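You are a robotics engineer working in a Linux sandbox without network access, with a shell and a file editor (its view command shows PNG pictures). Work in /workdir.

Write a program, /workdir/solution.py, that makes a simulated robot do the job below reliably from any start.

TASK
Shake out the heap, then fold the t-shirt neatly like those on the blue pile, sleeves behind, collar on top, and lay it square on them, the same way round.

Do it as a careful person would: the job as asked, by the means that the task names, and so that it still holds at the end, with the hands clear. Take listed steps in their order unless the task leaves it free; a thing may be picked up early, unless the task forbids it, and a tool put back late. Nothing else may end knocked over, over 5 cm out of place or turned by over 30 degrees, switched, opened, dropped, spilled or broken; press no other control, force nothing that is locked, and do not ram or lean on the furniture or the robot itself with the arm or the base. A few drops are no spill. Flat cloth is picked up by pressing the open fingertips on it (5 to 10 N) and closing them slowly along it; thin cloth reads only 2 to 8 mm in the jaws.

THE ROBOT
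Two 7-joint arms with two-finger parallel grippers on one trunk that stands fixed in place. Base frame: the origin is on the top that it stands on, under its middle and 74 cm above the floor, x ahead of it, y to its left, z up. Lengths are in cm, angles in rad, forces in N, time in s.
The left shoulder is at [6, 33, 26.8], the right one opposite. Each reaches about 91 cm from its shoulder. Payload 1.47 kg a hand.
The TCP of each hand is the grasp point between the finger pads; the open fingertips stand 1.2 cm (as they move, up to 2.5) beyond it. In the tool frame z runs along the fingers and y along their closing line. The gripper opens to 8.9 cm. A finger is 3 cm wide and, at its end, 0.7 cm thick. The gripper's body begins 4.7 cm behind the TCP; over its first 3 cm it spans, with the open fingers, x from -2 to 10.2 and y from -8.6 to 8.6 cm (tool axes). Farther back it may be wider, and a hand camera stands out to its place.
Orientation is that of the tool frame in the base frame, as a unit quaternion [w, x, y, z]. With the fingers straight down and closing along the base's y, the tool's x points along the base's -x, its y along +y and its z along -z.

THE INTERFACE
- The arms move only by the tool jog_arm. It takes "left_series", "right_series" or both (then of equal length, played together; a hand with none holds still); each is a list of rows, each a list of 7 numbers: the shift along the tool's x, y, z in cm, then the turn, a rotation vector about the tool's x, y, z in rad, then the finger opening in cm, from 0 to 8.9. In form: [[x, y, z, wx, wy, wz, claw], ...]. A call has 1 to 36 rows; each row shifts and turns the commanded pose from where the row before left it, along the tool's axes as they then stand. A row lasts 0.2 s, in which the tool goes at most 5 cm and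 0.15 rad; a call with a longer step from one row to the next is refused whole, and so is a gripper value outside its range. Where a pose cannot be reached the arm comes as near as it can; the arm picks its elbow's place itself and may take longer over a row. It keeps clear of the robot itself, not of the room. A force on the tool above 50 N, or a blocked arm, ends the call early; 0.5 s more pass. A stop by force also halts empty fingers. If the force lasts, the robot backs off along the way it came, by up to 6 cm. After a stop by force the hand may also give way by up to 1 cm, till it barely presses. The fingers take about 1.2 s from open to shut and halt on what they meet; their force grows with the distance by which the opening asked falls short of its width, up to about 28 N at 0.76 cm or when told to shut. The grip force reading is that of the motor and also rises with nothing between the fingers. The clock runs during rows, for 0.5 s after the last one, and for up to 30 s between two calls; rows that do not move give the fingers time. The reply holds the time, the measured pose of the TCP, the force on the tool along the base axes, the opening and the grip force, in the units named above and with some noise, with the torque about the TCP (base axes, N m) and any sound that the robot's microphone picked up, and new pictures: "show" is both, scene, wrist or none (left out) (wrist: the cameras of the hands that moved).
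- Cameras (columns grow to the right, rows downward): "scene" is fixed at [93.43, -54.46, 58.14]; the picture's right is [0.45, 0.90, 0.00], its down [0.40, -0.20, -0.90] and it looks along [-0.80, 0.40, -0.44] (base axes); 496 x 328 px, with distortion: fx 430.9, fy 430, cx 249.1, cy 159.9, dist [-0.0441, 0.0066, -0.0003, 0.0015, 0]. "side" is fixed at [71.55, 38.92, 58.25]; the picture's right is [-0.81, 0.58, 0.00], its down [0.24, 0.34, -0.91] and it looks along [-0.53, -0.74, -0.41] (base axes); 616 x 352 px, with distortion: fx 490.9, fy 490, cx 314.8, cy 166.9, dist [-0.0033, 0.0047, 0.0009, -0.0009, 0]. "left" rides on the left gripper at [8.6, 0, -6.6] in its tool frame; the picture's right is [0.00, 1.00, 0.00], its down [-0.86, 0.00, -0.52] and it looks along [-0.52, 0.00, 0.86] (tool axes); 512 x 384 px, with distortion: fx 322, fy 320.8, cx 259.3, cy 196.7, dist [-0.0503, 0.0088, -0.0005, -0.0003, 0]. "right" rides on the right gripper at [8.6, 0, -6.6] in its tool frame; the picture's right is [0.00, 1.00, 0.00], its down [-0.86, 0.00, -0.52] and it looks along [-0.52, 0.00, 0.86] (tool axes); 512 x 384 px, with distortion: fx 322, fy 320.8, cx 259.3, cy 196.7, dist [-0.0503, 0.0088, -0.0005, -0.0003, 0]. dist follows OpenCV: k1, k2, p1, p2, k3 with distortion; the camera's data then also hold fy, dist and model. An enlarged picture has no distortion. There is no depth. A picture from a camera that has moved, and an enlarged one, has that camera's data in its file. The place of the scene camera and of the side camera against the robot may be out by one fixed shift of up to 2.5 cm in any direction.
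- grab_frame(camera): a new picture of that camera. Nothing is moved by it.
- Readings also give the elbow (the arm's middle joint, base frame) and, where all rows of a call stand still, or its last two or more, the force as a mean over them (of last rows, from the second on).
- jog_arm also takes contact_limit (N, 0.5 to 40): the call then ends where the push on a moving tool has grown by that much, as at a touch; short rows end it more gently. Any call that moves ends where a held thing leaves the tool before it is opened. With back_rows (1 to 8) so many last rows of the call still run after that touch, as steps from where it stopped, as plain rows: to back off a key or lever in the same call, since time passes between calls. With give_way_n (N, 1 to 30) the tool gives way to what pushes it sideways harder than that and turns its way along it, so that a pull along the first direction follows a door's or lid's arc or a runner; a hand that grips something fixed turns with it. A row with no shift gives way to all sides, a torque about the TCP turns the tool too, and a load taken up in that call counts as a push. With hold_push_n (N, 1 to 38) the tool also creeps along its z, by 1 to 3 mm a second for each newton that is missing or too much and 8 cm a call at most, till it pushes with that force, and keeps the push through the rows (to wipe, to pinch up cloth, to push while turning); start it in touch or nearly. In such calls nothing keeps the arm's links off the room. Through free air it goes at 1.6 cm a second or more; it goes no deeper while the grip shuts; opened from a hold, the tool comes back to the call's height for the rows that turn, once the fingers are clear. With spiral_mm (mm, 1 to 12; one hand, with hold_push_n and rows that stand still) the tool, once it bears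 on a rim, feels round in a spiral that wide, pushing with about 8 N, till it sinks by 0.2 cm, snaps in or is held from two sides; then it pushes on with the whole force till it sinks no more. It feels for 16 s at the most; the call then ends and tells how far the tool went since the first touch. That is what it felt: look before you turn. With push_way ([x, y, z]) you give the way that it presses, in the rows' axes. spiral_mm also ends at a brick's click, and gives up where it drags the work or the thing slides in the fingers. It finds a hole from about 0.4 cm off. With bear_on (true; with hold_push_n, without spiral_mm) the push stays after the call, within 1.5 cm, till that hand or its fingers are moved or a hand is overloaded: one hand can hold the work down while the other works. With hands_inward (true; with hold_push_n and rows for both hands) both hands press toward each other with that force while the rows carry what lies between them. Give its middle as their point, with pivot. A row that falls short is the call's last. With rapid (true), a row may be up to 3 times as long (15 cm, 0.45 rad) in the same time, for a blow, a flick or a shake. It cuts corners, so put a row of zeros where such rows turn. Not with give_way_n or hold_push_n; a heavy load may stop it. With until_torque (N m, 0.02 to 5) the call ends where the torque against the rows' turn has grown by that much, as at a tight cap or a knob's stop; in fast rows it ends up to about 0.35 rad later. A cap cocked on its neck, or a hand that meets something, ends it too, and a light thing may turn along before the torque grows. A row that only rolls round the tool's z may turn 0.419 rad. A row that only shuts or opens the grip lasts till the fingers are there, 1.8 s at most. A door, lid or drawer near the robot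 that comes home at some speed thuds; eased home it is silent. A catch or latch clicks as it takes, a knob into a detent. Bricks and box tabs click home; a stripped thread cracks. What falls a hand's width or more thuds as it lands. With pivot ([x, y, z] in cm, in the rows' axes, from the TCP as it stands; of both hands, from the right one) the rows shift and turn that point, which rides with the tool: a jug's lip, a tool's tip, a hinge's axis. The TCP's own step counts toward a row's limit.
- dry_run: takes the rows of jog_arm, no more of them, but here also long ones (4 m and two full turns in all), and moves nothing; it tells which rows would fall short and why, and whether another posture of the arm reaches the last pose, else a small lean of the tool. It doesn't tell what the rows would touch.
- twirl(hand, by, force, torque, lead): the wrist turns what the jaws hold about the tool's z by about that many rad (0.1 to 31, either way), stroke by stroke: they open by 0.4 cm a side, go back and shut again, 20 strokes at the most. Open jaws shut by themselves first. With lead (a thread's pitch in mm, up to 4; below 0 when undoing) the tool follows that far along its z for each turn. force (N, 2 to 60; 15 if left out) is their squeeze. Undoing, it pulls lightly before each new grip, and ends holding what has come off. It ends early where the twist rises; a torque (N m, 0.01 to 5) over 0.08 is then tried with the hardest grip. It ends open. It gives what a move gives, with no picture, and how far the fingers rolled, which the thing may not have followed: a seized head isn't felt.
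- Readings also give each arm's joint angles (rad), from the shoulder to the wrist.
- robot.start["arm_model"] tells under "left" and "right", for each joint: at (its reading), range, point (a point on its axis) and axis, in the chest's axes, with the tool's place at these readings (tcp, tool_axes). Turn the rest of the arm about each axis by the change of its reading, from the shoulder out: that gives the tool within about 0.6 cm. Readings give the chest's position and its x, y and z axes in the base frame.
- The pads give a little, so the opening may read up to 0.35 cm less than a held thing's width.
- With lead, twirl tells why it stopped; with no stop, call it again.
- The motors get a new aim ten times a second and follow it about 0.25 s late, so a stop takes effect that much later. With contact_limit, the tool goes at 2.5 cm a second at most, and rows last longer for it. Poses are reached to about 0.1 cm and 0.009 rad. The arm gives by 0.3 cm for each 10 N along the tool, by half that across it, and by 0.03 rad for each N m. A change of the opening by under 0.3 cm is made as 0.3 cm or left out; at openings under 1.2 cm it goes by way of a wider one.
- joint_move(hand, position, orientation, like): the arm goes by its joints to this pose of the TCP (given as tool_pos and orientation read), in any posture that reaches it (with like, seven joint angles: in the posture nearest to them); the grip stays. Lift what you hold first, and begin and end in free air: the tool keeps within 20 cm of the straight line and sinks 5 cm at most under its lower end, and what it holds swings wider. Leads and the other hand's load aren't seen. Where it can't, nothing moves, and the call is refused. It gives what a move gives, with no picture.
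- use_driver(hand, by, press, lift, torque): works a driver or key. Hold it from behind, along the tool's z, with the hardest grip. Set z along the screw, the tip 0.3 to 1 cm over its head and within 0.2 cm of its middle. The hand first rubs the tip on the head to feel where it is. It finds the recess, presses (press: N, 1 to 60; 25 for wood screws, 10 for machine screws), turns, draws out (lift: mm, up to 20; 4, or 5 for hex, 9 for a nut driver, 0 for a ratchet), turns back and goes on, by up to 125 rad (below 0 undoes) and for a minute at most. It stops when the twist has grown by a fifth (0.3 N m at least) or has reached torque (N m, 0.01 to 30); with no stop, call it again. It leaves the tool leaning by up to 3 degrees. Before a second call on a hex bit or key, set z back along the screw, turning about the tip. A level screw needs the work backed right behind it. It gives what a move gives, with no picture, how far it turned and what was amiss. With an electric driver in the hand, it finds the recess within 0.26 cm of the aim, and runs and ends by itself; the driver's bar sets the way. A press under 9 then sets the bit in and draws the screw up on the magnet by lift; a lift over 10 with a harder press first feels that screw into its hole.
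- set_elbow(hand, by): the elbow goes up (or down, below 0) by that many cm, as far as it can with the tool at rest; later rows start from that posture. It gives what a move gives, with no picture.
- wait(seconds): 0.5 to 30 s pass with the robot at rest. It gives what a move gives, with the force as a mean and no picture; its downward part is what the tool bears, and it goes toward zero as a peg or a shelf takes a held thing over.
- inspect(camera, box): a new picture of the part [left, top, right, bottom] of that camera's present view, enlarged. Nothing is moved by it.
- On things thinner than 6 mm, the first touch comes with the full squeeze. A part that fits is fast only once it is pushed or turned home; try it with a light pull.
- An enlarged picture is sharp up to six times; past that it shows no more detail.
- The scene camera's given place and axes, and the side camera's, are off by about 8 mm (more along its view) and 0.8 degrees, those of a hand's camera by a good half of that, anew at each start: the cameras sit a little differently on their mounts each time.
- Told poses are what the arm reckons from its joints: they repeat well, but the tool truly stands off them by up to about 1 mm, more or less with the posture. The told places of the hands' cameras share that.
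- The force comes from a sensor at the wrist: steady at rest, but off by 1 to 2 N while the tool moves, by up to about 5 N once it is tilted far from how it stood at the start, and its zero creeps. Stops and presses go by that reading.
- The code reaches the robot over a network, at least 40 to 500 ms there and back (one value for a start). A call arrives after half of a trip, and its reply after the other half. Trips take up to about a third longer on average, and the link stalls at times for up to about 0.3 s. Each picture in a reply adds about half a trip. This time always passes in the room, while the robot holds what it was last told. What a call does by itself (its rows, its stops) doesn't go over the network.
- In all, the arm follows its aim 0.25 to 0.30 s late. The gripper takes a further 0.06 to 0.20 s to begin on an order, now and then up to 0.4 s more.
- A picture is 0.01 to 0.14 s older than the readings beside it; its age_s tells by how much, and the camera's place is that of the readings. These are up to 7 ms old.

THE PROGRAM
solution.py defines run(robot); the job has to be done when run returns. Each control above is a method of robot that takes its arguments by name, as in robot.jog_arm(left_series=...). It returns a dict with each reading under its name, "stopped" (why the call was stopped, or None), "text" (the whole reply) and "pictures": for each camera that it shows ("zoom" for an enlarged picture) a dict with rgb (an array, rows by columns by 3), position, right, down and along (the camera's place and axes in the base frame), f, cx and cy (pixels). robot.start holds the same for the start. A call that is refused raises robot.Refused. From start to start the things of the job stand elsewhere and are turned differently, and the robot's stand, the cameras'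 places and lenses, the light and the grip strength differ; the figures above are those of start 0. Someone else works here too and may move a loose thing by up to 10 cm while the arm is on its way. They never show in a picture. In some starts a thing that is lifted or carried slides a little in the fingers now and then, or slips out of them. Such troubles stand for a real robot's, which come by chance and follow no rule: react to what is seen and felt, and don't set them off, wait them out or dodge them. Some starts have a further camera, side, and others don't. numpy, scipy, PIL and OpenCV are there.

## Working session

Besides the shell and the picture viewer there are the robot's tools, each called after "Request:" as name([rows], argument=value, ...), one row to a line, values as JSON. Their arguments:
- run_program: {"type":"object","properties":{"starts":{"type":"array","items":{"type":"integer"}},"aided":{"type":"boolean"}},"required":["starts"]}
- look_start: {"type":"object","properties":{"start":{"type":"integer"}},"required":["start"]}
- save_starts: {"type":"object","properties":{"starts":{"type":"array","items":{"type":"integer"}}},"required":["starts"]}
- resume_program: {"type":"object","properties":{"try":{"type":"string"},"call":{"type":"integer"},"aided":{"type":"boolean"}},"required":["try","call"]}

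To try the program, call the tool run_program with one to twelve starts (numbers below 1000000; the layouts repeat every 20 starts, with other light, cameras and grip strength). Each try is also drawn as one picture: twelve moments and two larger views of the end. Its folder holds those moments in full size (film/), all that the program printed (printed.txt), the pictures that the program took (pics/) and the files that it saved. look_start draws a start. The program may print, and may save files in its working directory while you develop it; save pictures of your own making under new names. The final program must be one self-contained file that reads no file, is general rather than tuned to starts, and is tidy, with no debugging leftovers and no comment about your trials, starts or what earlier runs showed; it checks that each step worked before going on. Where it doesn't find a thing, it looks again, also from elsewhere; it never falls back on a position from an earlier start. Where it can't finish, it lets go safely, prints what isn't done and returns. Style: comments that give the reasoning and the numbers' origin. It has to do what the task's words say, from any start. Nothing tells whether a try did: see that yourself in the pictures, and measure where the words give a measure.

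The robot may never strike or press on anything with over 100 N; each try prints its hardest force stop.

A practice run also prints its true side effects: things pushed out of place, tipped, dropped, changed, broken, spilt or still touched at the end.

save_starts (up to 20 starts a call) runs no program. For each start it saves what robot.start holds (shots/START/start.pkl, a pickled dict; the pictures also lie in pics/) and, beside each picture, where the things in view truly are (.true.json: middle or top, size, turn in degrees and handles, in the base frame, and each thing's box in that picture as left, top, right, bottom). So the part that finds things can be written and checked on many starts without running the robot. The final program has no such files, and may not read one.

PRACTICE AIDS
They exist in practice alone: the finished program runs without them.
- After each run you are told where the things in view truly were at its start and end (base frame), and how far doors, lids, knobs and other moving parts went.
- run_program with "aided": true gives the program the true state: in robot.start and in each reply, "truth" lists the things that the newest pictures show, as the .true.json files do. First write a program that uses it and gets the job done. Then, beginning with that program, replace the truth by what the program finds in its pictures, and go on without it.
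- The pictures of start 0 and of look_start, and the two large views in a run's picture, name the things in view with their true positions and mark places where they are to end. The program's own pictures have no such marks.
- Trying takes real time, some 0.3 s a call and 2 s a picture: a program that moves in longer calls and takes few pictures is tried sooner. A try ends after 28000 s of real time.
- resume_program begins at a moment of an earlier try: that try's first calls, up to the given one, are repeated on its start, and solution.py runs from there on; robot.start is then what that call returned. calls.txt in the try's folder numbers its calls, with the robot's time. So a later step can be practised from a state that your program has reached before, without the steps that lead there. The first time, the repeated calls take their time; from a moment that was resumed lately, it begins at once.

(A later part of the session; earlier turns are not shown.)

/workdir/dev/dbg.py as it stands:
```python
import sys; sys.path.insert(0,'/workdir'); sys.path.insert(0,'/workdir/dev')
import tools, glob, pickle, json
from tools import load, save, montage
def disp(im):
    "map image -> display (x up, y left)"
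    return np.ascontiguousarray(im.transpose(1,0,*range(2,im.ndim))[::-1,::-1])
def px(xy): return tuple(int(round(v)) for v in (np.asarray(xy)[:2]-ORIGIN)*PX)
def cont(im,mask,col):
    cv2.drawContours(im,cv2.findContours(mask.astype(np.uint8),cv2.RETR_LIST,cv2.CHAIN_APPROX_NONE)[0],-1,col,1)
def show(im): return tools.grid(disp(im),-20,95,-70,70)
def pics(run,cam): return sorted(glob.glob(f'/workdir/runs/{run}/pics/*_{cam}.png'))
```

```bash
cd /workdir/dev; wc -l m/*.py tail.py mock2.py p1.py; cat m/1_move.py
```

```text
  219 m/1_move.py
  109 m/2_see.py
  154 m/3_plan.py
  354 m/4_job.py
   32 tail.py
   68 mock2.py
   28 p1.py
  964 total
import numpy as np
import cv2
from scipy import ndimage
from scipy.spatial.transform import Rotation

HANDS = ("left", "right")
SIDE = {"left": 1, "right": -1}
OTHER = {"left": "right", "right": "left"}
SHOULDER = {"left": np.array([6.0, 33.0, 26.8]), "right": np.array([6.0, -33.0, 26.8])}
ELBOW_UP = [0.3, -0.2, 0.0, 1.6, 0.0, 1.3, 0.0]
UP = np.array([0.0, 0.0, 1.0])
OPEN = 8.9
CAM_AT = np.array([8.6, 0.0, -6.6])
CAM_TILT = np.arctan2(0.52, 0.86)


class Trouble(Exception):
    """A step did not work; the job goes back to an earlier one."""


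def say(*words):
    print(*words)


def unit(v):
    v = np.asarray(v, float)
    return v / (np.linalg.norm(v) + 1e-12)


def heading(a):
    return np.stack([np.cos(a), np.sin(a)], -1)


def angle(v):
    return float(np.arctan2(v[1], v[0]))


def wrap(a, period=2 * np.pi):
    return (a + period / 2) % period - period / 2


def lift3(xy, z):
    xy = np.asarray(xy, float)[..., :2]
    return np.concatenate([xy, np.broadcast_to(np.asarray(z, float)[..., None], xy.shape[:-1] + (1,))], -1)


def distance(h, p):
    return np.linalg.norm(np.asarray(p, float)[..., :2] - SHOULDER[h][:2], axis=-1)


def outward(h, p):
    return angle(np.asarray(p, float)[:2] - SHOULDER[h][:2])


def leaning(lean):
    return Rotation.from_rotvec([lean[1], -lean[0], 0.0]).as_matrix()


def hand_frame(yaw, lean):
    """Fingers down with the camera on the side yaw, then raised toward the level vector lean by its length."""
    c, s = np.cos(yaw), np.sin(yaw)
    return leaning(lean) @ np.array([[c, s, 0], [s, -c, 0], [0, 0, -1.0]])


def yaw_and_lean(R):
    lean = unit(R[:2, 2]) * np.arccos(np.clip(-R[2, 2], -1, 1))
    return angle(leaning(lean).T @ R[:, 0]), lean


def reaching(h, p, lean, way=None):
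    """The lean, with as much more (outward, or along way) as brings the wrist within the arm's length."""
    out = heading(outward(h, p))
    way = out if way is None else unit(out + 2 * (out @ way) * way)
    leans = lean + np.arange(0, 1.9, 0.01)[:, None] * way
    turns = Rotation.from_rotvec(np.c_[leans[:, 1], -leans[:, 0], np.zeros(len(leans))])
    far = np.linalg.norm(p + turns.apply(24.7 * UP - 7.6 * lift3(out, 0.0)) - SHOULDER[h], axis=1)
    return leans[np.argmax(far <= max(61.0, far.min()))]


def tucked(h, p):
    """A lamp leans over the left shoulder. Near it, fingers that point back keep the wrist out and the elbow in front."""
    lean = np.clip((46 - distance(h, p)) / 24, 0, 0.7) * np.clip((p[2] - 12) / 20, 0, 1) * (h == "left")
    return -lean * heading(outward(h, p))


def easy_yaw(h, p, yaw, period=np.pi):
    """Of the turns that close the same way, the one nearest the middle of the wrist's range."""
    return outward(h, p) + wrap(yaw - outward(h, p), period)


def tip_reach(opening):
    return 1.2 + np.sqrt(5.5 ** 2 - (3.55 - (OPEN - opening) / 2) ** 2) - 4.2


def to(p=None, yaw=None, lean=None, claw=None, way=None):
    return dict(p=None if p is None else np.asarray(p, float), yaw=yaw, claw=claw, way=way,
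                lean=None if lean is None else np.asarray(lean, float))


def eye_at(eye, yaw, back=0.0):
    lean = (CAM_TILT - back) * heading(yaw)
    return to(np.asarray(eye, float) - hand_frame(yaw, lean) @ CAM_AT, yaw, lean, OPEN)


class Arms:
    def __init__(self, robot):
        self.robot = robot
        self.last = robot.start
        self.claw = {h: 0.0 if self.last[h + "_opening"] < 2.0 else min(OPEN, self.last[h + "_opening"]) for h in HANDS}
        self.yaw = {h: easy_yaw(h, self.pos(h), yaw_and_lean(self.rot(h))[0], 2 * np.pi) for h in HANDS}

    def pos(self, h):
        return np.array(self.last[h + "_tool_pos"], float)

    def rot(self, h):
        w, x, y, z = self.last[h + "_orientation"]
        return Rotation.from_quat([x, y, z, w]).as_matrix()

    def span(self):
        return float(np.linalg.norm(self.pos("left") - self.pos("right")))

    def holds(self, h):
        return self.claw[h] == 0.0 and self.last[h + "_opening"] > 0.1

    def tracks(self, legs):
        """Poses row by row through the legs. A leg maps hands to aims; "v" is its cm a row, "n" its least rows."""
        hands = [h for h in HANDS if any(h in leg for leg in legs)]
        now = {}
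        for h in hands:
            yaw, lean = yaw_and_lean(self.rot(h))
            now[h] = to(self.pos(h), self.yaw[h] + wrap(yaw - self.yaw[h]), lean, self.claw[h])
        tracks = {h: [(self.pos(h), self.rot(h), self.claw[h], now[h]["yaw"])] for h in hands}
        for leg in legs:
            goal = {}
            for h in hands:
                aim = leg.get(h, to())
                goal[h] = {k: now[h][k] if v is None else v for k, v in aim.items()}
                if aim["p"] is not None:
                    goal[h]["lean"] = reaching(h, aim["p"], tucked(h, aim["p"]) if aim["lean"] is None else aim["lean"], aim["way"])
                    goal[h]["way"] = aim["way"]
            v = leg.get("v", 4.5)
            n = max([leg.get("n", 1)] + [int(np.ceil(np.linalg.norm(goal[h]["p"] - now[h]["p"]) / v - 1e-6)) for h in hands])
            while True:
                part, turn = {}, 0.0
                for h in hands:
                    a, b = now[h], goal[h]
                    part[h], last = [], tracks[h][-1][1]
                    for k in np.arange(1, n + 1) / n:
                        p, yaw, lean = (a[key] + k * (b[key] - a[key]) for key in ("p", "yaw", "lean"))
                        if k < 1 and np.any(a["p"] != b["p"]):
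                            lean = reaching(h, p, lean, b["way"])
                        R = hand_frame(yaw, lean)
                        turn = max(turn, Rotation.from_matrix(last.T @ R).magnitude())
                        part[h].append((p, R, b["claw"], yaw))
                        last = R
                if turn < (0.4 if v > 5 else 0.135) or n > 80:
                    break
                n += 1 + n // 10
            for h in hands:
                tracks[h] += part[h]
            now = goal
        return {h: t[1:] for h, t in tracks.items()}

    def go(self, *legs, **how):
        """Plays the legs. True if a contact_limit ended them."""
        tracks = self.tracks(legs)
        held = [h for h in HANDS if self.holds(h)]
        most = 3 if how.get("rapid") else 1
        for i in range(0, len(next(iter(tracks.values()))), 36):
            series = {}
            for h, track in tracks.items():
                p, R, rows = self.pos(h), self.rot(h), []
                for p1, R1, self.claw[h], self.yaw[h] in track[i:i + 36]:
                    shift, turn = R.T @ (p1 - p), Rotation.from_matrix(R.T @ R1).as_rotvec()
                    shift = shift / max(1, np.linalg.norm(shift) / (4.98 * most))
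                    turn = turn / max(1, np.linalg.norm(turn) / (0.149 * most))
                    rows.append([*shift, *turn, self.claw[h]])
                    p, R = p + R @ shift, R @ Rotation.from_rotvec(turn).as_matrix()
                series[h + "_series"] = np.round(rows, 4).tolist()
            self.last = self.robot.jog_arm(**series, **how)
            why = self.last["stopped"] or ""
            if why:
                for h in tracks:
                    self.yaw[h] = easy_yaw(h, self.pos(h), yaw_and_lean(self.rot(h))[0], 2 * np.pi)
            if "left the tool" in why or any(self.claw[h] == 0.0 and not self.holds(h) for h in held):
                raise Trouble("the cloth slipped out of the fingers")
            if "as much as was asked" in why:
                return True
            if why:
                raise Trouble(why)
        for h, track in tracks.items():
            if "hold_push_n" not in how and np.linalg.norm(track[-1][0] - self.pos(h)) > 3.0:
                raise Trouble("the %s arm fell short of its aim" % h)
        return False

    def swing(self, h, aim):
        x, y, z, w = Rotation.from_matrix(hand_frame(aim["yaw"], aim["lean"])).as_quat()
        self.last = self.robot.joint_move(hand=h, position=aim["p"].tolist(),
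                                          orientation=[float(w), float(x), float(y), float(z)], like=ELBOW_UP)
        self.yaw[h] = aim["yaw"]

    def snap(self, h):
        return self.robot.grab_frame(camera=h)["pictures"][h]

    def stretch(self, most, force=2.7):
        d = unit(self.pos("left") - self.pos("right")) * (most - self.span()) / 2
        self.go({**{h: to(self.pos(h) + SIDE[h] * d) for h in HANDS}, "v": 0.5}, contact_limit=force)
        return self.span()

    def shake(self, hands, way):
        here = {h: (self.pos(h), yaw_and_lean(self.rot(h))[1]) for h in hands}
        legs = []
        for shift in (way, 0.0, way, 0.0):
            legs += [{**{h: to(p + shift, lean=lean) for h, (p, lean) in here.items()}, "v": 14}, {"n": 1}]
        self.go(*legs, rapid=True)

    def release(self, hands):
        self.go({h: to(claw=4.0) for h in hands},
                {**{h: to(self.pos(h) + max(4.0, min(12.0, 60 - self.pos(h)[2])) * UP) for h in hands}, "v": 3.5})
```

```bash
cd /workdir/dev; cat m/2_see.py m/3_plan.py
```

```text
PX = 4.0
ORIGIN = np.array([-20.0, -70.0])
GRID = np.stack(np.meshgrid(ORIGIN[0] + np.arange(460) / PX, ORIGIN[1] + np.arange(560) / PX), -1)


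def project(pic, P):
    d = np.asarray(P, float) - pic["position"]
    depth = np.maximum(d @ pic["along"], 1e-3)
    x, y = np.clip(d @ pic["right"] / depth, -1.6, 1.6), np.clip(d @ pic["down"] / depth, -1.6, 1.6)
    k1, k2, p1, p2, k3 = pic.get("dist", np.zeros(5))
    r2 = x * x + y * y
    g = 1 + r2 * (k1 + r2 * (k2 + r2 * k3))
    return np.stack([pic["cx"] + pic["f"] * (x * g + 2 * p1 * x * y + p2 * (r2 + 2 * x * x)),
                     pic["cy"] + pic.get("fy", pic["f"]) * (y * g + p1 * (r2 + 2 * y * y) + 2 * p2 * x * y)], -1)


def disc(radius):
    n = 2 * int(round(radius * PX)) + 1
    return cv2.getStructuringElement(cv2.MORPH_ELLIPSE, (n, n))


def opened(mask, radius):
    return cv2.morphologyEx(mask.astype(np.uint8), cv2.MORPH_OPEN, disc(radius)) > 0


def grown(mask, radius):
    return cv2.dilate(mask.astype(np.uint8), disc(radius)) > 0


def depth_in(mask):
    """Signed distance to the mask's border in cm, positive inside."""
    m = mask.astype(np.uint8)
    return (cv2.distanceTransform(m, cv2.DIST_L2, 5) - cv2.distanceTransform(1 - m, cv2.DIST_L2, 5)) / PX


def sample(field, xy):
    ij = (np.asarray(xy, float)[..., :2] - ORIGIN) * PX
    values = ndimage.map_coordinates(field.astype(np.float32), ij.reshape(-1, 2).T[::-1], order=1, mode="nearest")
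    return values.reshape(ij.shape[:-1])


def blobs(mask, least=20.0):
    n, lab, stats, _ = cv2.connectedComponentsWithStats(mask.astype(np.uint8))
    order = sorted(range(1, n), key=lambda i: -stats[i, 4])
    return [ndimage.binary_fill_holes(lab == i) for i in order if stats[i, 4] >= least * PX * PX]


def outline(mask):
    found, _ = cv2.findContours(mask.astype(np.uint8), cv2.RETR_EXTERNAL, cv2.CHAIN_APPROX_NONE)
    return max(found, key=cv2.contourArea)[:, 0] / PX + ORIGIN


def hull(points):
    mask = np.zeros(GRID.shape[:2], np.uint8)
    corners = cv2.convexHull(np.asarray(points, np.float32))[:, 0]
    cv2.fillPoly(mask, [np.round((corners - ORIGIN) * PX * 16).astype(np.int32)], 1, shift=4)
    return mask > 0


class TopView:
    """A hand camera's picture redrawn as seen straight from above, for things at height z."""

    def __init__(self, pic, z):
        self.pic, self.z = pic, z
        rgb = pic["rgb"]
        c = cv2.GaussianBlur(rgb.astype(np.float32), (0, 0), 0.7)
        clear = np.ones(rgb.shape[:2], np.uint8)
        for side in (1, -1):
            box = np.array([(x, side * y, z) for x in (-1.5, 1.5) for y in (4.45, 7.0) for z in (-3.5, 1.2)]) - CAM_AT
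            ahead = box @ [-np.sin(CAM_TILT), 0, np.cos(CAM_TILT)]
            below = box @ [-np.cos(CAM_TILT), 0, -np.sin(CAM_TILT)]
            finger = np.c_[pic["cx"] + pic["f"] * box[:, 1] / ahead, pic["cy"] + pic["f"] * below / ahead]
            cv2.fillConvexPoly(clear, cv2.convexHull(finger.astype(np.int32)), 0)
        clear = cv2.erode(clear, np.ones((29, 29), np.uint8))
        uv = project(pic, lift3(GRID, z)).astype(np.float32)
        self.rgb, self.tint, clear = (cv2.remap(im, uv[..., 0], uv[..., 1], cv2.INTER_LINEAR) for im in
                                      (rgb, (c[..., 2] - c[..., 0]) / (c.sum(-1) + 30), clear.astype(np.float32)))
        self.seen = clear > 0.99
        self.blue = (self.tint > 0.11) & self.seen

    def shown_at(self, xy, z):
        """Where a point at another height appears in this view."""
        eye = self.pic["position"]
        return eye[:2] + (xy - eye[:2]) * (eye[2] - self.z) / (eye[2] - z)


def table_top(views):
    """The table: pale and colourless, or covered with blue cloth, where the floor is brown."""
    pale = np.any([v.seen & ((v.tint > -0.085) & (v.rgb.max(-1) > 110) | v.blue) for v in views], 0)
    floor = np.any([v.seen & (v.tint < -0.11) for v in views], 0)
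    tops = blobs(opened(pale & ~floor, 1.5), 1000)
    if not tops:
        raise Trouble("the table is not in view")
    return hull(outline(tops[0]))


def tip_way(mask, tip):
    return unit(tip - GRID[mask & (np.linalg.norm(GRID - tip, axis=-1) < 6)].mean(0))


def tips(mask):
    """The points of the outline that stick out of the cloth's bulk, the farthest first."""
    bulk = opened(mask, min(6.0, 0.7 * depth_in(mask).max()))
    edge = outline(mask)
    out = -sample(depth_in(bulk), edge)
    peaks = np.flatnonzero(out == ndimage.maximum_filter1d(out, int(12 * PX), mode="wrap"))
    return edge[peaks[np.argsort(-out[peaks])]]


NECK = 64.0
FOLD = 30.3
HALF = 14.2
LAYER = 1.95
SPREAD_TOP = [(0, 64.3), (5, 64.6), (9, 63.4), (11, 63.1), (14, 62.0), (17, 60.7), (20, 59.0)]
FOLDED_TOP = [(0, 64.4), (4, 64.8), (7.3, 66.2), (9, 65.0), (11, 64.3), (14, 63.4), (17, 62.3), (20, 61.1)]


def top_edge(shape, half):
    u = np.arange(-half, half + 0.1, 0.5)
    return np.c_[u, np.interp(np.abs(u), *np.transpose(shape))]


def edge(a, b):
    return np.linspace(a, b, int(np.hypot(*np.subtract(a, b))) + 1)


PILE = np.vstack([top_edge(FOLDED_TOP, 13.0), edge((13.85, 62), (13.85, 32)), edge((12, 30.8), (-12, 30.8)),
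                  edge((-13.85, 32), (-13.85, 62))])


class Place:
    """Where the shirt's pattern lies: the back of its neck, and the way from hem to collar. It may hold many at once."""

    def __init__(self, neck, collar):
        self.neck, self.collar = np.asarray(neck, float), collar
        self.up = heading(collar)
        self.across = heading(collar - np.pi / 2)

    def __call__(self, u, v):
        return self.neck + u * self.across + (v - NECK) * self.up

    def of(self, points):
        return np.array([self(u, v) for u, v in points])

    def beyond(self, u, s):
        return self(u, NECK - s)


def best_place(cost, xs, ys, collars):
    x, y, a = np.meshgrid(xs, ys, collars, indexing="ij")
    places = Place(np.c_[x.ravel(), y.ravel()], a.ravel())
    costs = cost(places)
    i = np.argmin(costs)
    return Place(places.neck[i], places.collar[i]), float(costs[i])


def fit(mask, unsure, points, guess, play=10.0, turn=0.3):
    """The place near guess at which the pattern's points lie best on the mask's border, and their mean miss."""
    miss = np.where(unsure, 0.7, np.minimum(np.abs(depth_in(mask)), 2.0))
    steps = np.linspace(-1, 1, 21)
    for scale in (1.0, 0.15):
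        guess, cost = best_place(lambda q: sample(miss, q.of(points)).mean(0), guess.neck[0] + scale * play * steps,
                                 guess.neck[1] + scale * play * steps, guess.collar + scale * turn * steps)
    return guess, cost


def short(have, want):
    return np.maximum(want - have, 0.0) ** 2


class Desk:
    """The table and the pile on it, and the best place on it for each step."""

    def __init__(self, table, pile, top):
        stands = np.linalg.norm(GRID, axis=-1) < 5.5
        for h in HANDS:
            stands |= distance(h, GRID) < 7.0
        self.table, self.pile, self.top = table, pile, top
        self.inside = depth_in(table)
        self.off_stands = -depth_in(stands)
        self.off_pile = -depth_in(hull(pile.of(PILE)))
        self.free = np.minimum(np.minimum(self.off_pile, self.inside + 0.5), self.off_stands - 3.0)
        self.level = np.maximum(self.free, -self.off_pile)

    def floor(self, p, margin=0.0):
        return self.top if sample(self.off_pile, p) < margin else 0.0

    def pile_in(self, view):
        rim = self.pile.of(PILE)
        return grown(hull(np.vstack([view.shown_at(rim, 0.0), view.shown_at(rim, self.top)])), 1.5)

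    def bare(self, p, room):
        return short(sample(self.free, p), room)

    def borne(self, p):
        return 0.3 * short(sample(self.inside, p), 0.0) + short(sample(self.off_stands, p), 2.0)

    @staticmethod
    def low(h, p, least=24.0, most=67.0):
        return (short(distance(h, p), least) + short(most, distance(h, p))
                + short(np.linalg.norm(p, axis=-1), 22.0) + short(p[..., 0], 16.0))

    @staticmethod
    def high(h, p, least=24.0, most=62.0):
        return 0.3 * (short(distance(h, p), least) + short(most, distance(h, p)) + short(p[..., 0], 10.0)
                      + 3 * short(np.linalg.norm(p, axis=-1), 21.0)
                      + (h == "left") * (0.5 * short(np.maximum(10.0, p[..., 0] - 20.0), p[..., 1]) + short(distance(h, p), 27.0)))

    @staticmethod
    def choose(cost, middle=180, most=40):
        def total(q):
            return cost(q) + 0.005 * (np.degrees(q.collar) - middle) ** 2
        return best_place(total, np.arange(10, 56.0), np.arange(-45, 21.0),
                          np.radians(np.arange(middle - most, middle + most + 1, 4)))[0]

    def for_tip(self, holder):
        def cost(q):
            return (self.bare(q.beyond(0, 0), 16.0) + self.bare(q.beyond(0, 14), 8.0) + self.borne(q.beyond(0, 30))
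                    + self.low(OTHER[holder], q.beyond(0, 0), 30, 58) + short(q.neck[:, 0], 32.0)
                    + self.high(holder, q.beyond(0, -4), 28, 56) + self.high(holder, q.beyond(0, 28), 30))
        return self.choose(cost, 180 + 90 * SIDE[holder], 32)

    def for_flap(self, hands):
        def cost(q):
            taker = min(hands, key=lambda h: abs(hands[h]))
            return (self.bare(q.neck, 9.0) + short(sample(self.off_pile, q.neck), 15.0) + self.low(taker, q.neck, 28, 60)
                    + self.borne(q.beyond(0.3 * hands[taker], 20))
                    + sum(self.high(h, q.beyond(u, -4)) + self.low(h, q.beyond(u, 19), 24, 72) for h, u in hands.items())
                    + 0.02 * q.neck[:, 0])
        return self.choose(cost)

    def for_hem(self, span):
        def cost(q):
            c = self.borne(q.beyond(0, 30)) + 0.02 * q.neck[:, 0]
            for h, s in SIDE.items():
                c = c + self.bare(q.beyond(s * 21, 2), 6.0) + self.low(h, q.beyond(s * 21, 2), 23)
                c = c + 0.5 * self.high(h, q.beyond(s * span / 2, -3), 20) + self.borne(q.beyond(s * 21, 26))
            return c
        return self.choose(cost)

    def for_spread(self):
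        def cost(q):
            c = self.borne(q(0, 68)) + 0.02 * q.neck[:, 0]
            for h, s in SIDE.items():
                c = c + short(sample(self.level, q(s * 20, FOLD)), 6.0) + self.low(h, q(s * 20, FOLD), 24, 68)
                c = c + 4.0 * (sample(self.off_pile, q(s * 20, FOLD)) < 0)
                c = c + 0.3 * self.bare(q(s * 16, 61), 4.0) + self.borne(q(s * 24, 45)) + self.borne(q(s * 27, 55))
                c = c + self.high(h, q(s * 22, 66), 13) + 0.1 * short(84.0, distance(h, q(s * 22, 14)))
            return c
        return self.choose(cost)

    def for_cross_fold(self, near):
        def cost(q):
            a, b = q(-HALF, 56), q(-HALF, FOLD + 2)
            c = self.bare(a, 8.0) + self.bare(b, 8.0) + self.low(near, a, 26) + self.low(OTHER[near], b, 26)
            c = c + self.bare(q(-20, FOLD), 3.0) + self.bare(q(0, FOLD), 3.0) + self.bare(q(14, 63), 3.0) + self.borne(q(0, 68))
            for h, s in SIDE.items():
                c = c + 0.4 * self.high(h, q(s * 21, 66), 20) + self.low(h, q(s * 21, FOLD - 3), 24, 70)
                c = c + self.borne(q(s * 24, 60)) + self.borne(q(s * 24, FOLD)) + 0.3 * self.borne(q(s * 33, 52))
            return c + 0.002 * np.degrees(wrap(q.collar - self.pile.collar)) ** 2
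        return self.choose(cost)
```

```bash
cd /workdir/dev; cat m/4_job.py
```

```text
PINCH = 4.5
LOOKOUT = {"right": eye_at([44, -30, 66], 0.0), "left": eye_at([44, 12, 62], 1.2)}
ASIDE = {"right": eye_at([40, -52, 52], 0.3), "left": to([52, 22, 36], 0.0, claw=OPEN)}


class Job(Arms):
    def __init__(self, robot):
        super().__init__(robot)
        self.desk = None
        self.at_hem = {h: False for h in HANDS}
        self.missed_flaps = 0

    def look(self, h, at, height, yaw=None, z=0.3):
        if yaw is None:
            yaw = outward(h, at) if h == "right" else max(outward(h, at), 1.3 - 0.09 * max(0.0, distance(h, at) - 48))
        ahead = max(0.0, 36.0 - distance(h, at)) * (h == "right")
        self.go({h: eye_at(lift3(at + ahead * heading(yaw), height), yaw, np.arctan2(ahead, height))})
        return TopView(self.snap(h), z)

    def overview(self):
        for h, aim in LOOKOUT.items():
            self.swing(h, aim)
        if min(self.claw.values()) < 8.5:
            self.go({h: to(claw=OPEN) for h in HANDS})
        return [TopView(self.snap(h), 1.5) for h in HANDS]

    def survey(self):
        views = self.overview()
        table = table_top(views)
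        found = []
        for mask in blobs((views[0].blue | views[1].blue) & grown(table, 8.0), 600):
            middle = GRID[mask].mean(0)
            long_way = np.linalg.eigh(np.cov(GRID[mask].T))[1][:, 1]
            for up in (long_way, -long_way):
                found.append(fit(mask, np.zeros_like(mask), PILE, Place(middle + 16 * up, angle(up)), 5.0, 0.5))
        if not found:
            raise Trouble("the pile is not in view")
        pile = min(found, key=lambda f: f[1])[0]
        self.view_yaw = outward("left", pile(0, 48)) + 1.4
        view = self.look("left", pile(0, 48), 52, self.view_yaw)
        fits = []
        for top in LAYER * np.arange(1, 5):
            close, side = TopView(view.pic, top), TopView(views[1].pic, top)
            for turn in (0, np.pi):
                guess = Place(pile(0, NECK if turn == 0 else 32), pile.collar + turn)
                place, miss = fit(close.blue, ~close.seen, PILE, guess, 4.0, 0.15)
                rim = place.of(PILE)
                fits.append((miss, top, place))
        miss, top, pile = min(fits, key=lambda f: f[0])
        say("pile", np.round(pile(0, 49), 1), round(np.degrees(pile.collar) - 90, 1), top, np.round([f[0] for f in fits], 2))
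        self.desk = Desk(table, pile, top)
        return views

    def shirt_in(self, view):
        parts = blobs(opened(view.blue & ~self.desk.pile_in(view), 0.3), 15)
        return np.any(parts, 0) if parts else np.zeros_like(view.blue)

    def pinch(self, spots, thick=0.4):
        """spots: hand -> (place, yaw). True if each of these hands then holds cloth."""
        reach = tip_reach(PINCH) + thick
        above = self.desk.top + reach + 1.0
        self.go({h: to(lift3(p, above + 9), yaw, claw=PINCH) for h, (p, yaw) in spots.items()},
                {**{h: to(lift3(p, above)) for h, (p, _) in spots.items()}, "v": 3})
        self.go({**{h: to(lift3(p, self.desk.floor(p) + reach + 0.2)) for h, (p, _) in spots.items()}, "v": 0.5}, contact_limit=6)
        self.go(*[{h: to(claw=o) for h in spots} for o in (3.6, 2.8, 2.0, 1.3, 0.0)], hold_push_n=6)
        missed = [h for h in spots if not self.holds(h)]
        if missed:
            self.release(list(spots))
        return not missed

    def level_spot(self, cloth, wish):
        good = GRID[(depth_in(cloth) > 1.2) & (self.desk.level > 3.5)]
        far = np.linalg.norm(good - wish, axis=1)
        if not len(good) or far.min() > 8:
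            raise Trouble("no level place to pinch the cloth")
        return good[np.argmin(far)]

    def find_corner(self, h, near, out, within):
        for height in (44, 56):
            view = self.look(h, near, height, z=0.7)
            cloth = self.shirt_in(view)
            away = np.linalg.norm(GRID - near, axis=-1)
            points = GRID[cloth & (away < within)]
            if len(points) < 100:
                continue
            tip = points[np.argmax(points @ out)]
            if np.linalg.norm(tip - near) < within - 1 and sample(depth_in(view.seen), tip) > 1.5:
                return tip, cloth
        return None, None

    def take_corner(self, h, near, out, within, yaw=None):
        for inset in (2.2, 3.2):
            tip, cloth = self.find_corner(h, near, out, within)
            if tip is None:
                return False
            way = tip_way(cloth, tip) if yaw is None else 1.3 * out
            spot = self.level_spot(cloth, tip - inset * way)
            say("corner", h, np.round(near, 1), np.round(tip, 1), np.round(spot, 1))
            if self.pinch({h: (spot, easy_yaw(h, spot, angle(way) if yaw is None else yaw))}):
                return True
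        raise Trouble("the fingers did not catch the cloth")

    def take_from_table(self, views):
        cloth = blobs(np.any([self.shirt_in(v) for v in views], 0) & grown(self.desk.table, 4.0), 60)
        if not cloth:
            raise Trouble("the t-shirt is not in view")
        middle = GRID[cloth[0]].mean(0)
        tip = self.best_tip(cloth[0])
        h = "left" if distance("left", tip) < 73.5 else "right"
        self.go({OTHER[h]: ASIDE[OTHER[h]]})
        view = self.look(h, 0.6 * tip + 0.4 * middle, 52, z=1.2)
        cloth = blobs(self.shirt_in(view) & grown(self.desk.table, 4.0), 60)
        if not cloth:
            raise Trouble("the t-shirt is not in view")
        tip = self.best_tip(cloth[0], view)
        way = tip_way(cloth[0], tip)
        spot = self.level_spot(cloth[0], tip - 2.0 * way)
        say("heap tip", h, np.round(tip, 1), np.round(spot, 1))
        if not self.pinch({h: (spot, outward(h, spot) + np.clip(wrap(angle(way) - outward(h, spot)), -2.4, 2.4))}):
            raise Trouble("the fingers did not catch the cloth")
        self.at_hem[h] = False
        self.go({h: to(lift3((spot + GRID[cloth[0]].mean(0)) / 2, 25))})
        if h == "right":
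            self.hand_over(h)

    def best_tip(self, cloth, view=None):
        for tip in tips(cloth):
            spot = tip - 2.0 * tip_way(cloth, tip)
            if (sample(self.desk.level, spot) > 1.5 and min(self.desk.low(h, spot, 22, 72) for h in HANDS) < 4
                    and (view is None or sample(depth_in(view.seen), tip) > 1.5)):
                return tip
        raise Trouble("no part of the t-shirt lies where it can be pinched")

    def hang(self, h, at):
        here = self.pos(h)
        self.go({OTHER[h]: ASIDE[OTHER[h]], h: to(lift3((here[:2] + at) / 2, max(here[2], 55)), outward(h, at))},
                {h: to(lift3(at, 88))})
        self.shake([h], -12 * UP)

    def hand_over(self, h):
        q = self.desk.for_tip(h)
        self.hang(h, q.beyond(0, 18))
        self.go({h: to(lift3(q.beyond(0, 20), 30))}, {h: to(lift3(q.beyond(0, -3), self.desk.top + 4)), "v": 3})
        self.release([h])
        self.go({h: ASIDE[h]})
        self.at_hem[OTHER[h]] = self.at_hem[h]
        if not self.take_corner(OTHER[h], q.neck, q.up, 15):
            raise Trouble("the corner that was laid down is not in view")

    def pair(self, q, hands, s, z, turn_with=None):
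        aims = {}
        for h, u in hands.items():
            p = q.beyond(u, s)
            yaw = self.yaw[h] + (wrap(outward(h, p) - outward(h, self.pos(h))) if turn_with is None else wrap(q.collar - turn_with.collar))
            aims[h] = to(lift3(p, z), yaw, way=q.up)
        return aims

    def hold_out(self, q, middle, z, least, most, turn_with=None):
        self.go({h: to(lift3(self.pos(h), max(self.pos(h)[2], 26))) for h in HANDS},
                self.pair(q, {h: middle + SIDE[h] * least / 2 for h in HANDS}, 6, z, turn_with))
        span = self.stretch(most)
        say("span %.1f" % span)
        return span

    def take_lowest(self, h):
        q = self.desk.for_tip(h)
        self.hang(h, q.beyond(0, 4))
        self.go({h: to(lift3(q.beyond(0, -4), 82))})
        for s, z in ((28, 52), (36, 32)):
            self.go({h: to(lift3(q.beyond(0, s), z)), "v": 3.5})
            if self.take_corner(OTHER[h], q.beyond(0, s - 29), q.up, 19):
                return
        raise Trouble("the lowest corner is not in view")

    def flap_place(self, hem_hand, span):
        hands = {hem_hand: SIDE[hem_hand] * 27.5, OTHER[hem_hand]: -SIDE[hem_hand] * (span - 28.5)}
        return self.desk.for_flap(hands), hands

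    def hold_diagonal(self):
        for _ in range(3):
            h = "left" if self.holds("left") else "right"
            self.take_lowest(h)
            q, hands = self.flap_place(h if self.at_hem[h] else OTHER[h], 78.0)
            span = self.hold_out(q, sum(hands.values()) / 2, 56, 50, 86)
            self.at_hem[OTHER[h]] = not self.at_hem[h] and span > 64
            if span > 73:
                return span
            self.release([h])
        raise Trouble("no two opposite corners were caught")

    def take_other_sleeve(self, span):
        h = "left" if self.at_hem["left"] else "right"
        q, hands = self.flap_place(h, span)
        self.shake(HANDS, lift3(-8 * q.up, -6))
        self.go(self.pair(q, hands, -4, 52), {"n": 4}, {**self.pair(q, hands, -4, 46), "v": 3},
                {**self.pair(q, hands, 18, 25), "v": 3.5},
                {**self.pair(q, {h: 0.3 * hands[h], OTHER[h]: 0.72 * hands[OTHER[h]]}, 20, 16), "v": 3.5})
        self.release([h])
        if not self.take_corner(h, q.neck, q.up, 13):
            self.missed_flaps += 1
            self.at_hem[OTHER[h]] = self.missed_flaps % 2 == 0
            raise Trouble("the other sleeve did not come to lie apart")
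        self.at_hem[h] = False

    def take_hem(self):
        q = self.desk.for_hem(66.0)
        span = self.hold_out(q, 0, 64, 46, 76)
        if not 58 < span < 73:
            raise Trouble("the hands do not hold the two sleeves")
        self.shake(HANDS, lift3(-8 * q.up, -6))
        hands = {h: SIDE[h] * (span - 1) / 2 for h in HANDS}
        self.go(self.pair(q, hands, -3, 61), {"n": 4}, {**self.pair(q, hands, -3, 57), "v": 2},
                {**self.pair(q, hands, 27, 29), "v": 3.5}, {**self.pair(q, {h: SIDE[h] * 22 for h in HANDS}, 27, 15), "v": 3.5})
        for h in ("right", "left"):
            self.release([h])
            if not self.take_corner(h, q.beyond(SIDE[h] * 22, 0), unit(q.up + SIDE[h] * q.across), 15, q.collar - np.pi / 2):
                raise Trouble("the hem does not lie flat")
            self.at_hem[h] = True
        return q

    def spread(self, hem):
        q = self.desk.for_spread()
        span = self.hold_out(Place(q.beyond(0, 10), q.collar), 0, 70, min(self.span(), 36), 52, hem)
        if not 34 < span < 51:
            raise Trouble("the hands do not hold the hem")
        self.shake(HANDS, lift3(-8 * q.up, -4))
        hands = {h: SIDE[h] * (span - 1) / 2 for h in HANDS}
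        end = max(s for s in range(40, 60) if s == 40 or all(distance(h, q.beyond(u, s)) < 84 for h, u in hands.items()))
        self.go({**self.pair(q, hands, -2, 68, q), "v": 2.5}, {"n": 5}, {**self.pair(q, hands, -2, 63.5, q), "v": 2},
                {**self.pair(q, hands, 3, 58.5, q), "v": 2}, {**self.pair(q, hands, end, max(11, 65 - end), q), "v": 3.5},
                {**self.pair(q, hands, end, 11, q), "v": 2.5})
        return q

    def take_middle(self, q):
        points = np.vstack([top_edge(SPREAD_TOP, 20.0), edge((23, 38), (23, 26)), edge((-23, 38), (-23, 26))])
        for h in HANDS:
            self.release([h])
            for _ in range(2):
                view = self.look(h, q(0, 49), 54, None if h == "left" else q.collar - np.pi)
                cloth = self.shirt_in(view)
                q, miss = fit(cloth, self.unsure(view), points, q)
                say("spread", h, np.round(q.neck, 1), round(np.degrees(q.collar), 1), round(miss, 2))
                if miss > 1.0:
                    raise Trouble("the t-shirt does not lie spread out")
                spots = [q(SIDE[h] * u, FOLD) for u in (20.5, 20, 21, 19.5, 21.5, 19, 18, 17, 16, 15)]
                spots = [p for p in spots if sample(self.desk.level, p) > 3.5]
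                if not spots:
                    raise Trouble("no level place to pinch the middle")
                spot = spots[0] + 0.25 * self.desk.floor(spots[0]) * q.up
                if self.pinch({h: (spot, easy_yaw(h, spot, q.collar - np.pi / 2))}):
                    break
            else:
                raise Trouble("the fingers did not catch the cloth")
            self.at_hem[h] = False
        return q

    def unsure(self, view):
        return self.desk.pile_in(view) | ~view.seen | grown(~view.seen, 1.0) | (self.desk.inside < 1.5)

    def near_hand(self):
        return "right" if sample(self.desk.off_pile, self.desk.pile.neck) < 9 and self.desk.pile.up[1] < 0.35 else "left"

    def cross_fold(self, lying):
        q = self.desk.for_cross_fold(self.near_hand())
        hands = {h: (self.pos(h)[:2] - lying.neck) @ lying.across for h in HANDS}
        self.go({**self.pair(lying, hands, NECK - FOLD, 16, lying), "v": 3}, self.pair(lying, hands, NECK - FOLD - 8, 42, lying))
        more = self.stretch(self.span() + 4, 1.5) - (hands["left"] - hands["right"]) - 0.6
        hands = {h: u + SIDE[h] * more / 2 for h, u in hands.items()}
        end = {}
        for h, aim in self.pair(q, hands, 36.5, 0, lying).items():
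            end[h] = dict(aim, p=lift3(aim["p"], self.desk.floor(aim["p"], 4.0) + 3.4))
        self.go({**self.pair(q, hands, -3, 42, lying), "v": 2.5}, {"n": 6}, {**self.pair(q, hands, -3, 36, lying), "v": 2},
                {**self.pair(q, hands, 2, 31.5, lying), "v": 2}, {**self.pair(q, hands, 30, self.desk.top + 4, lying), "v": 3})
        self.go({**end, "v": 0.5}, contact_limit=6)
        self.release(HANDS)
        return q

    def check_pile(self, q):
        desk = self.desk
        view = self.look("left", desk.pile(0, 48), 52, self.view_yaw, desk.top)
        shirt = grown(hull(q.of([(u, v) for u in (-37, 37) for v in (FOLD - 4, 68)])), 1.0)
        pile, miss = fit(view.blue, shirt | grown(~view.seen, 1.0), PILE, desk.pile, 11.0)
        say("pile again", np.round(pile(0, 49), 1), round(np.degrees(pile.collar) - 90, 1), round(miss, 2))
        if np.linalg.norm(pile.of(PILE) - desk.pile.of(PILE), axis=1).max() > 2.0:
            self.desk = Desk(desk.table, pile, desk.top)

    def take_side(self, q):
        near = self.near_hand()
        self.go({"right": ASIDE["right"]})
        self.check_pile(q)
        for _ in range(2):
            view = self.look("left", q(-4, 48), 52, self.view_yaw, 0.5)
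            cloth = self.shirt_in(view)
            q, miss = fit(cloth, self.unsure(view), np.vstack([top_edge(FOLDED_TOP, 18.0), edge((-18, FOLD), (18, FOLD))]), q)
            v = np.arange(40, 20, -0.1)
            fold = v[np.argmax(sample(depth_in(cloth), q(-HALF, v[:, None])) < 0)]
            say("crossed", np.round(q.neck, 1), round(np.degrees(q.collar), 1), round(miss, 2), "fold %.1f" % fold)
            if miss > 1.0 or abs(fold - FOLD) > 4:
                raise Trouble("the cross fold is not neat")
            grips = {near: 56.5, OTHER[near]: fold + 2.2}
            if self.pinch({h: (q(-HALF, v), easy_yaw(h, q(-HALF, v), q.collar - np.pi, 2 * np.pi)) for h, v in grips.items()}, 0.8):
                return q, grips
        raise Trouble("the fingers did not catch the cloth")

    def lay_on_pile(self, lying, grips):
        near, pile, top = self.near_hand(), self.desk.pile, self.desk.top

        def ridge(q, u, z, lean=(0.0, 0.0), v=4.5):
            aims = {h: to(lift3(q(u, grips[h] + 0.5 + (0.3 if h == near else -0.3)), z), wrap(q.collar - np.pi),
                          lean[i] * q.across, way=q.across) for i, h in enumerate(HANDS)}
            return {**aims, "v": v}
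        under = near == "right"
        self.go(ridge(lying, -12, 12, v=2.5), ridge(lying, 0, 35, v=3.5), ridge(lying, 0, 57),
                ridge(pile, -7.5, top + 53, (0, 0.6 * under), 3.5), {"n": 6})
        self.go(ridge(pile, -7.5, top + 49, (0, 0.6 * under), 2), ridge(pile, 15.5, top + 29, (0.2, 1.2), 3),
                {"n": 2}, ridge(pile, -7, top + 7, (0.7, 0.7), 3), ridge(pile, -14.2, top + 2.8, (0.7, 0.7), 2))
        back = {h: self.pos(h) - 5 * self.rot(h)[:, 2] for h in HANDS}
        lean = {h: yaw_and_lean(self.rot(h))[1] for h in HANDS}
        self.go({h: to(claw=2.5) for h in HANDS}, {**{h: to(back[h], lean=lean[h]) for h in HANDS}, "v": 1.5},
                {h: to(back[h] + 14 * UP, lean=lean[h]) for h in HANDS})

    def check(self):
        self.go({"right": to([34, -30, 38], 0.0), "left": to(self.pos("left") + 12 * UP)}, {"right": ASIDE["right"]})
        view = self.look("left", self.desk.pile(0, 48), 52, self.view_yaw, self.desk.top + 1)
        return True

    def settle(self):
        held = [h for h in HANDS if self.holds(h)]
        free = [h for h in HANDS if h not in held[-1:]]
        self.release(free)

    def work(self):
        views = self.survey()
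        for attempt in range(TRIES):
            try:
                if not any(map(self.holds, HANDS)):
                    self.take_from_table(views if attempt == 0 else self.overview())
                self.take_other_sleeve(self.hold_diagonal())
                lying = self.take_middle(self.spread(self.take_hem()))
                self.lay_on_pile(*self.take_side(self.cross_fold(lying)))
                if self.check():
                    return
            except Trouble as trouble:
                say("Starting again:", trouble)
                self.settle()


TRIES = 3


def run(robot):
    Job(robot).work()
```

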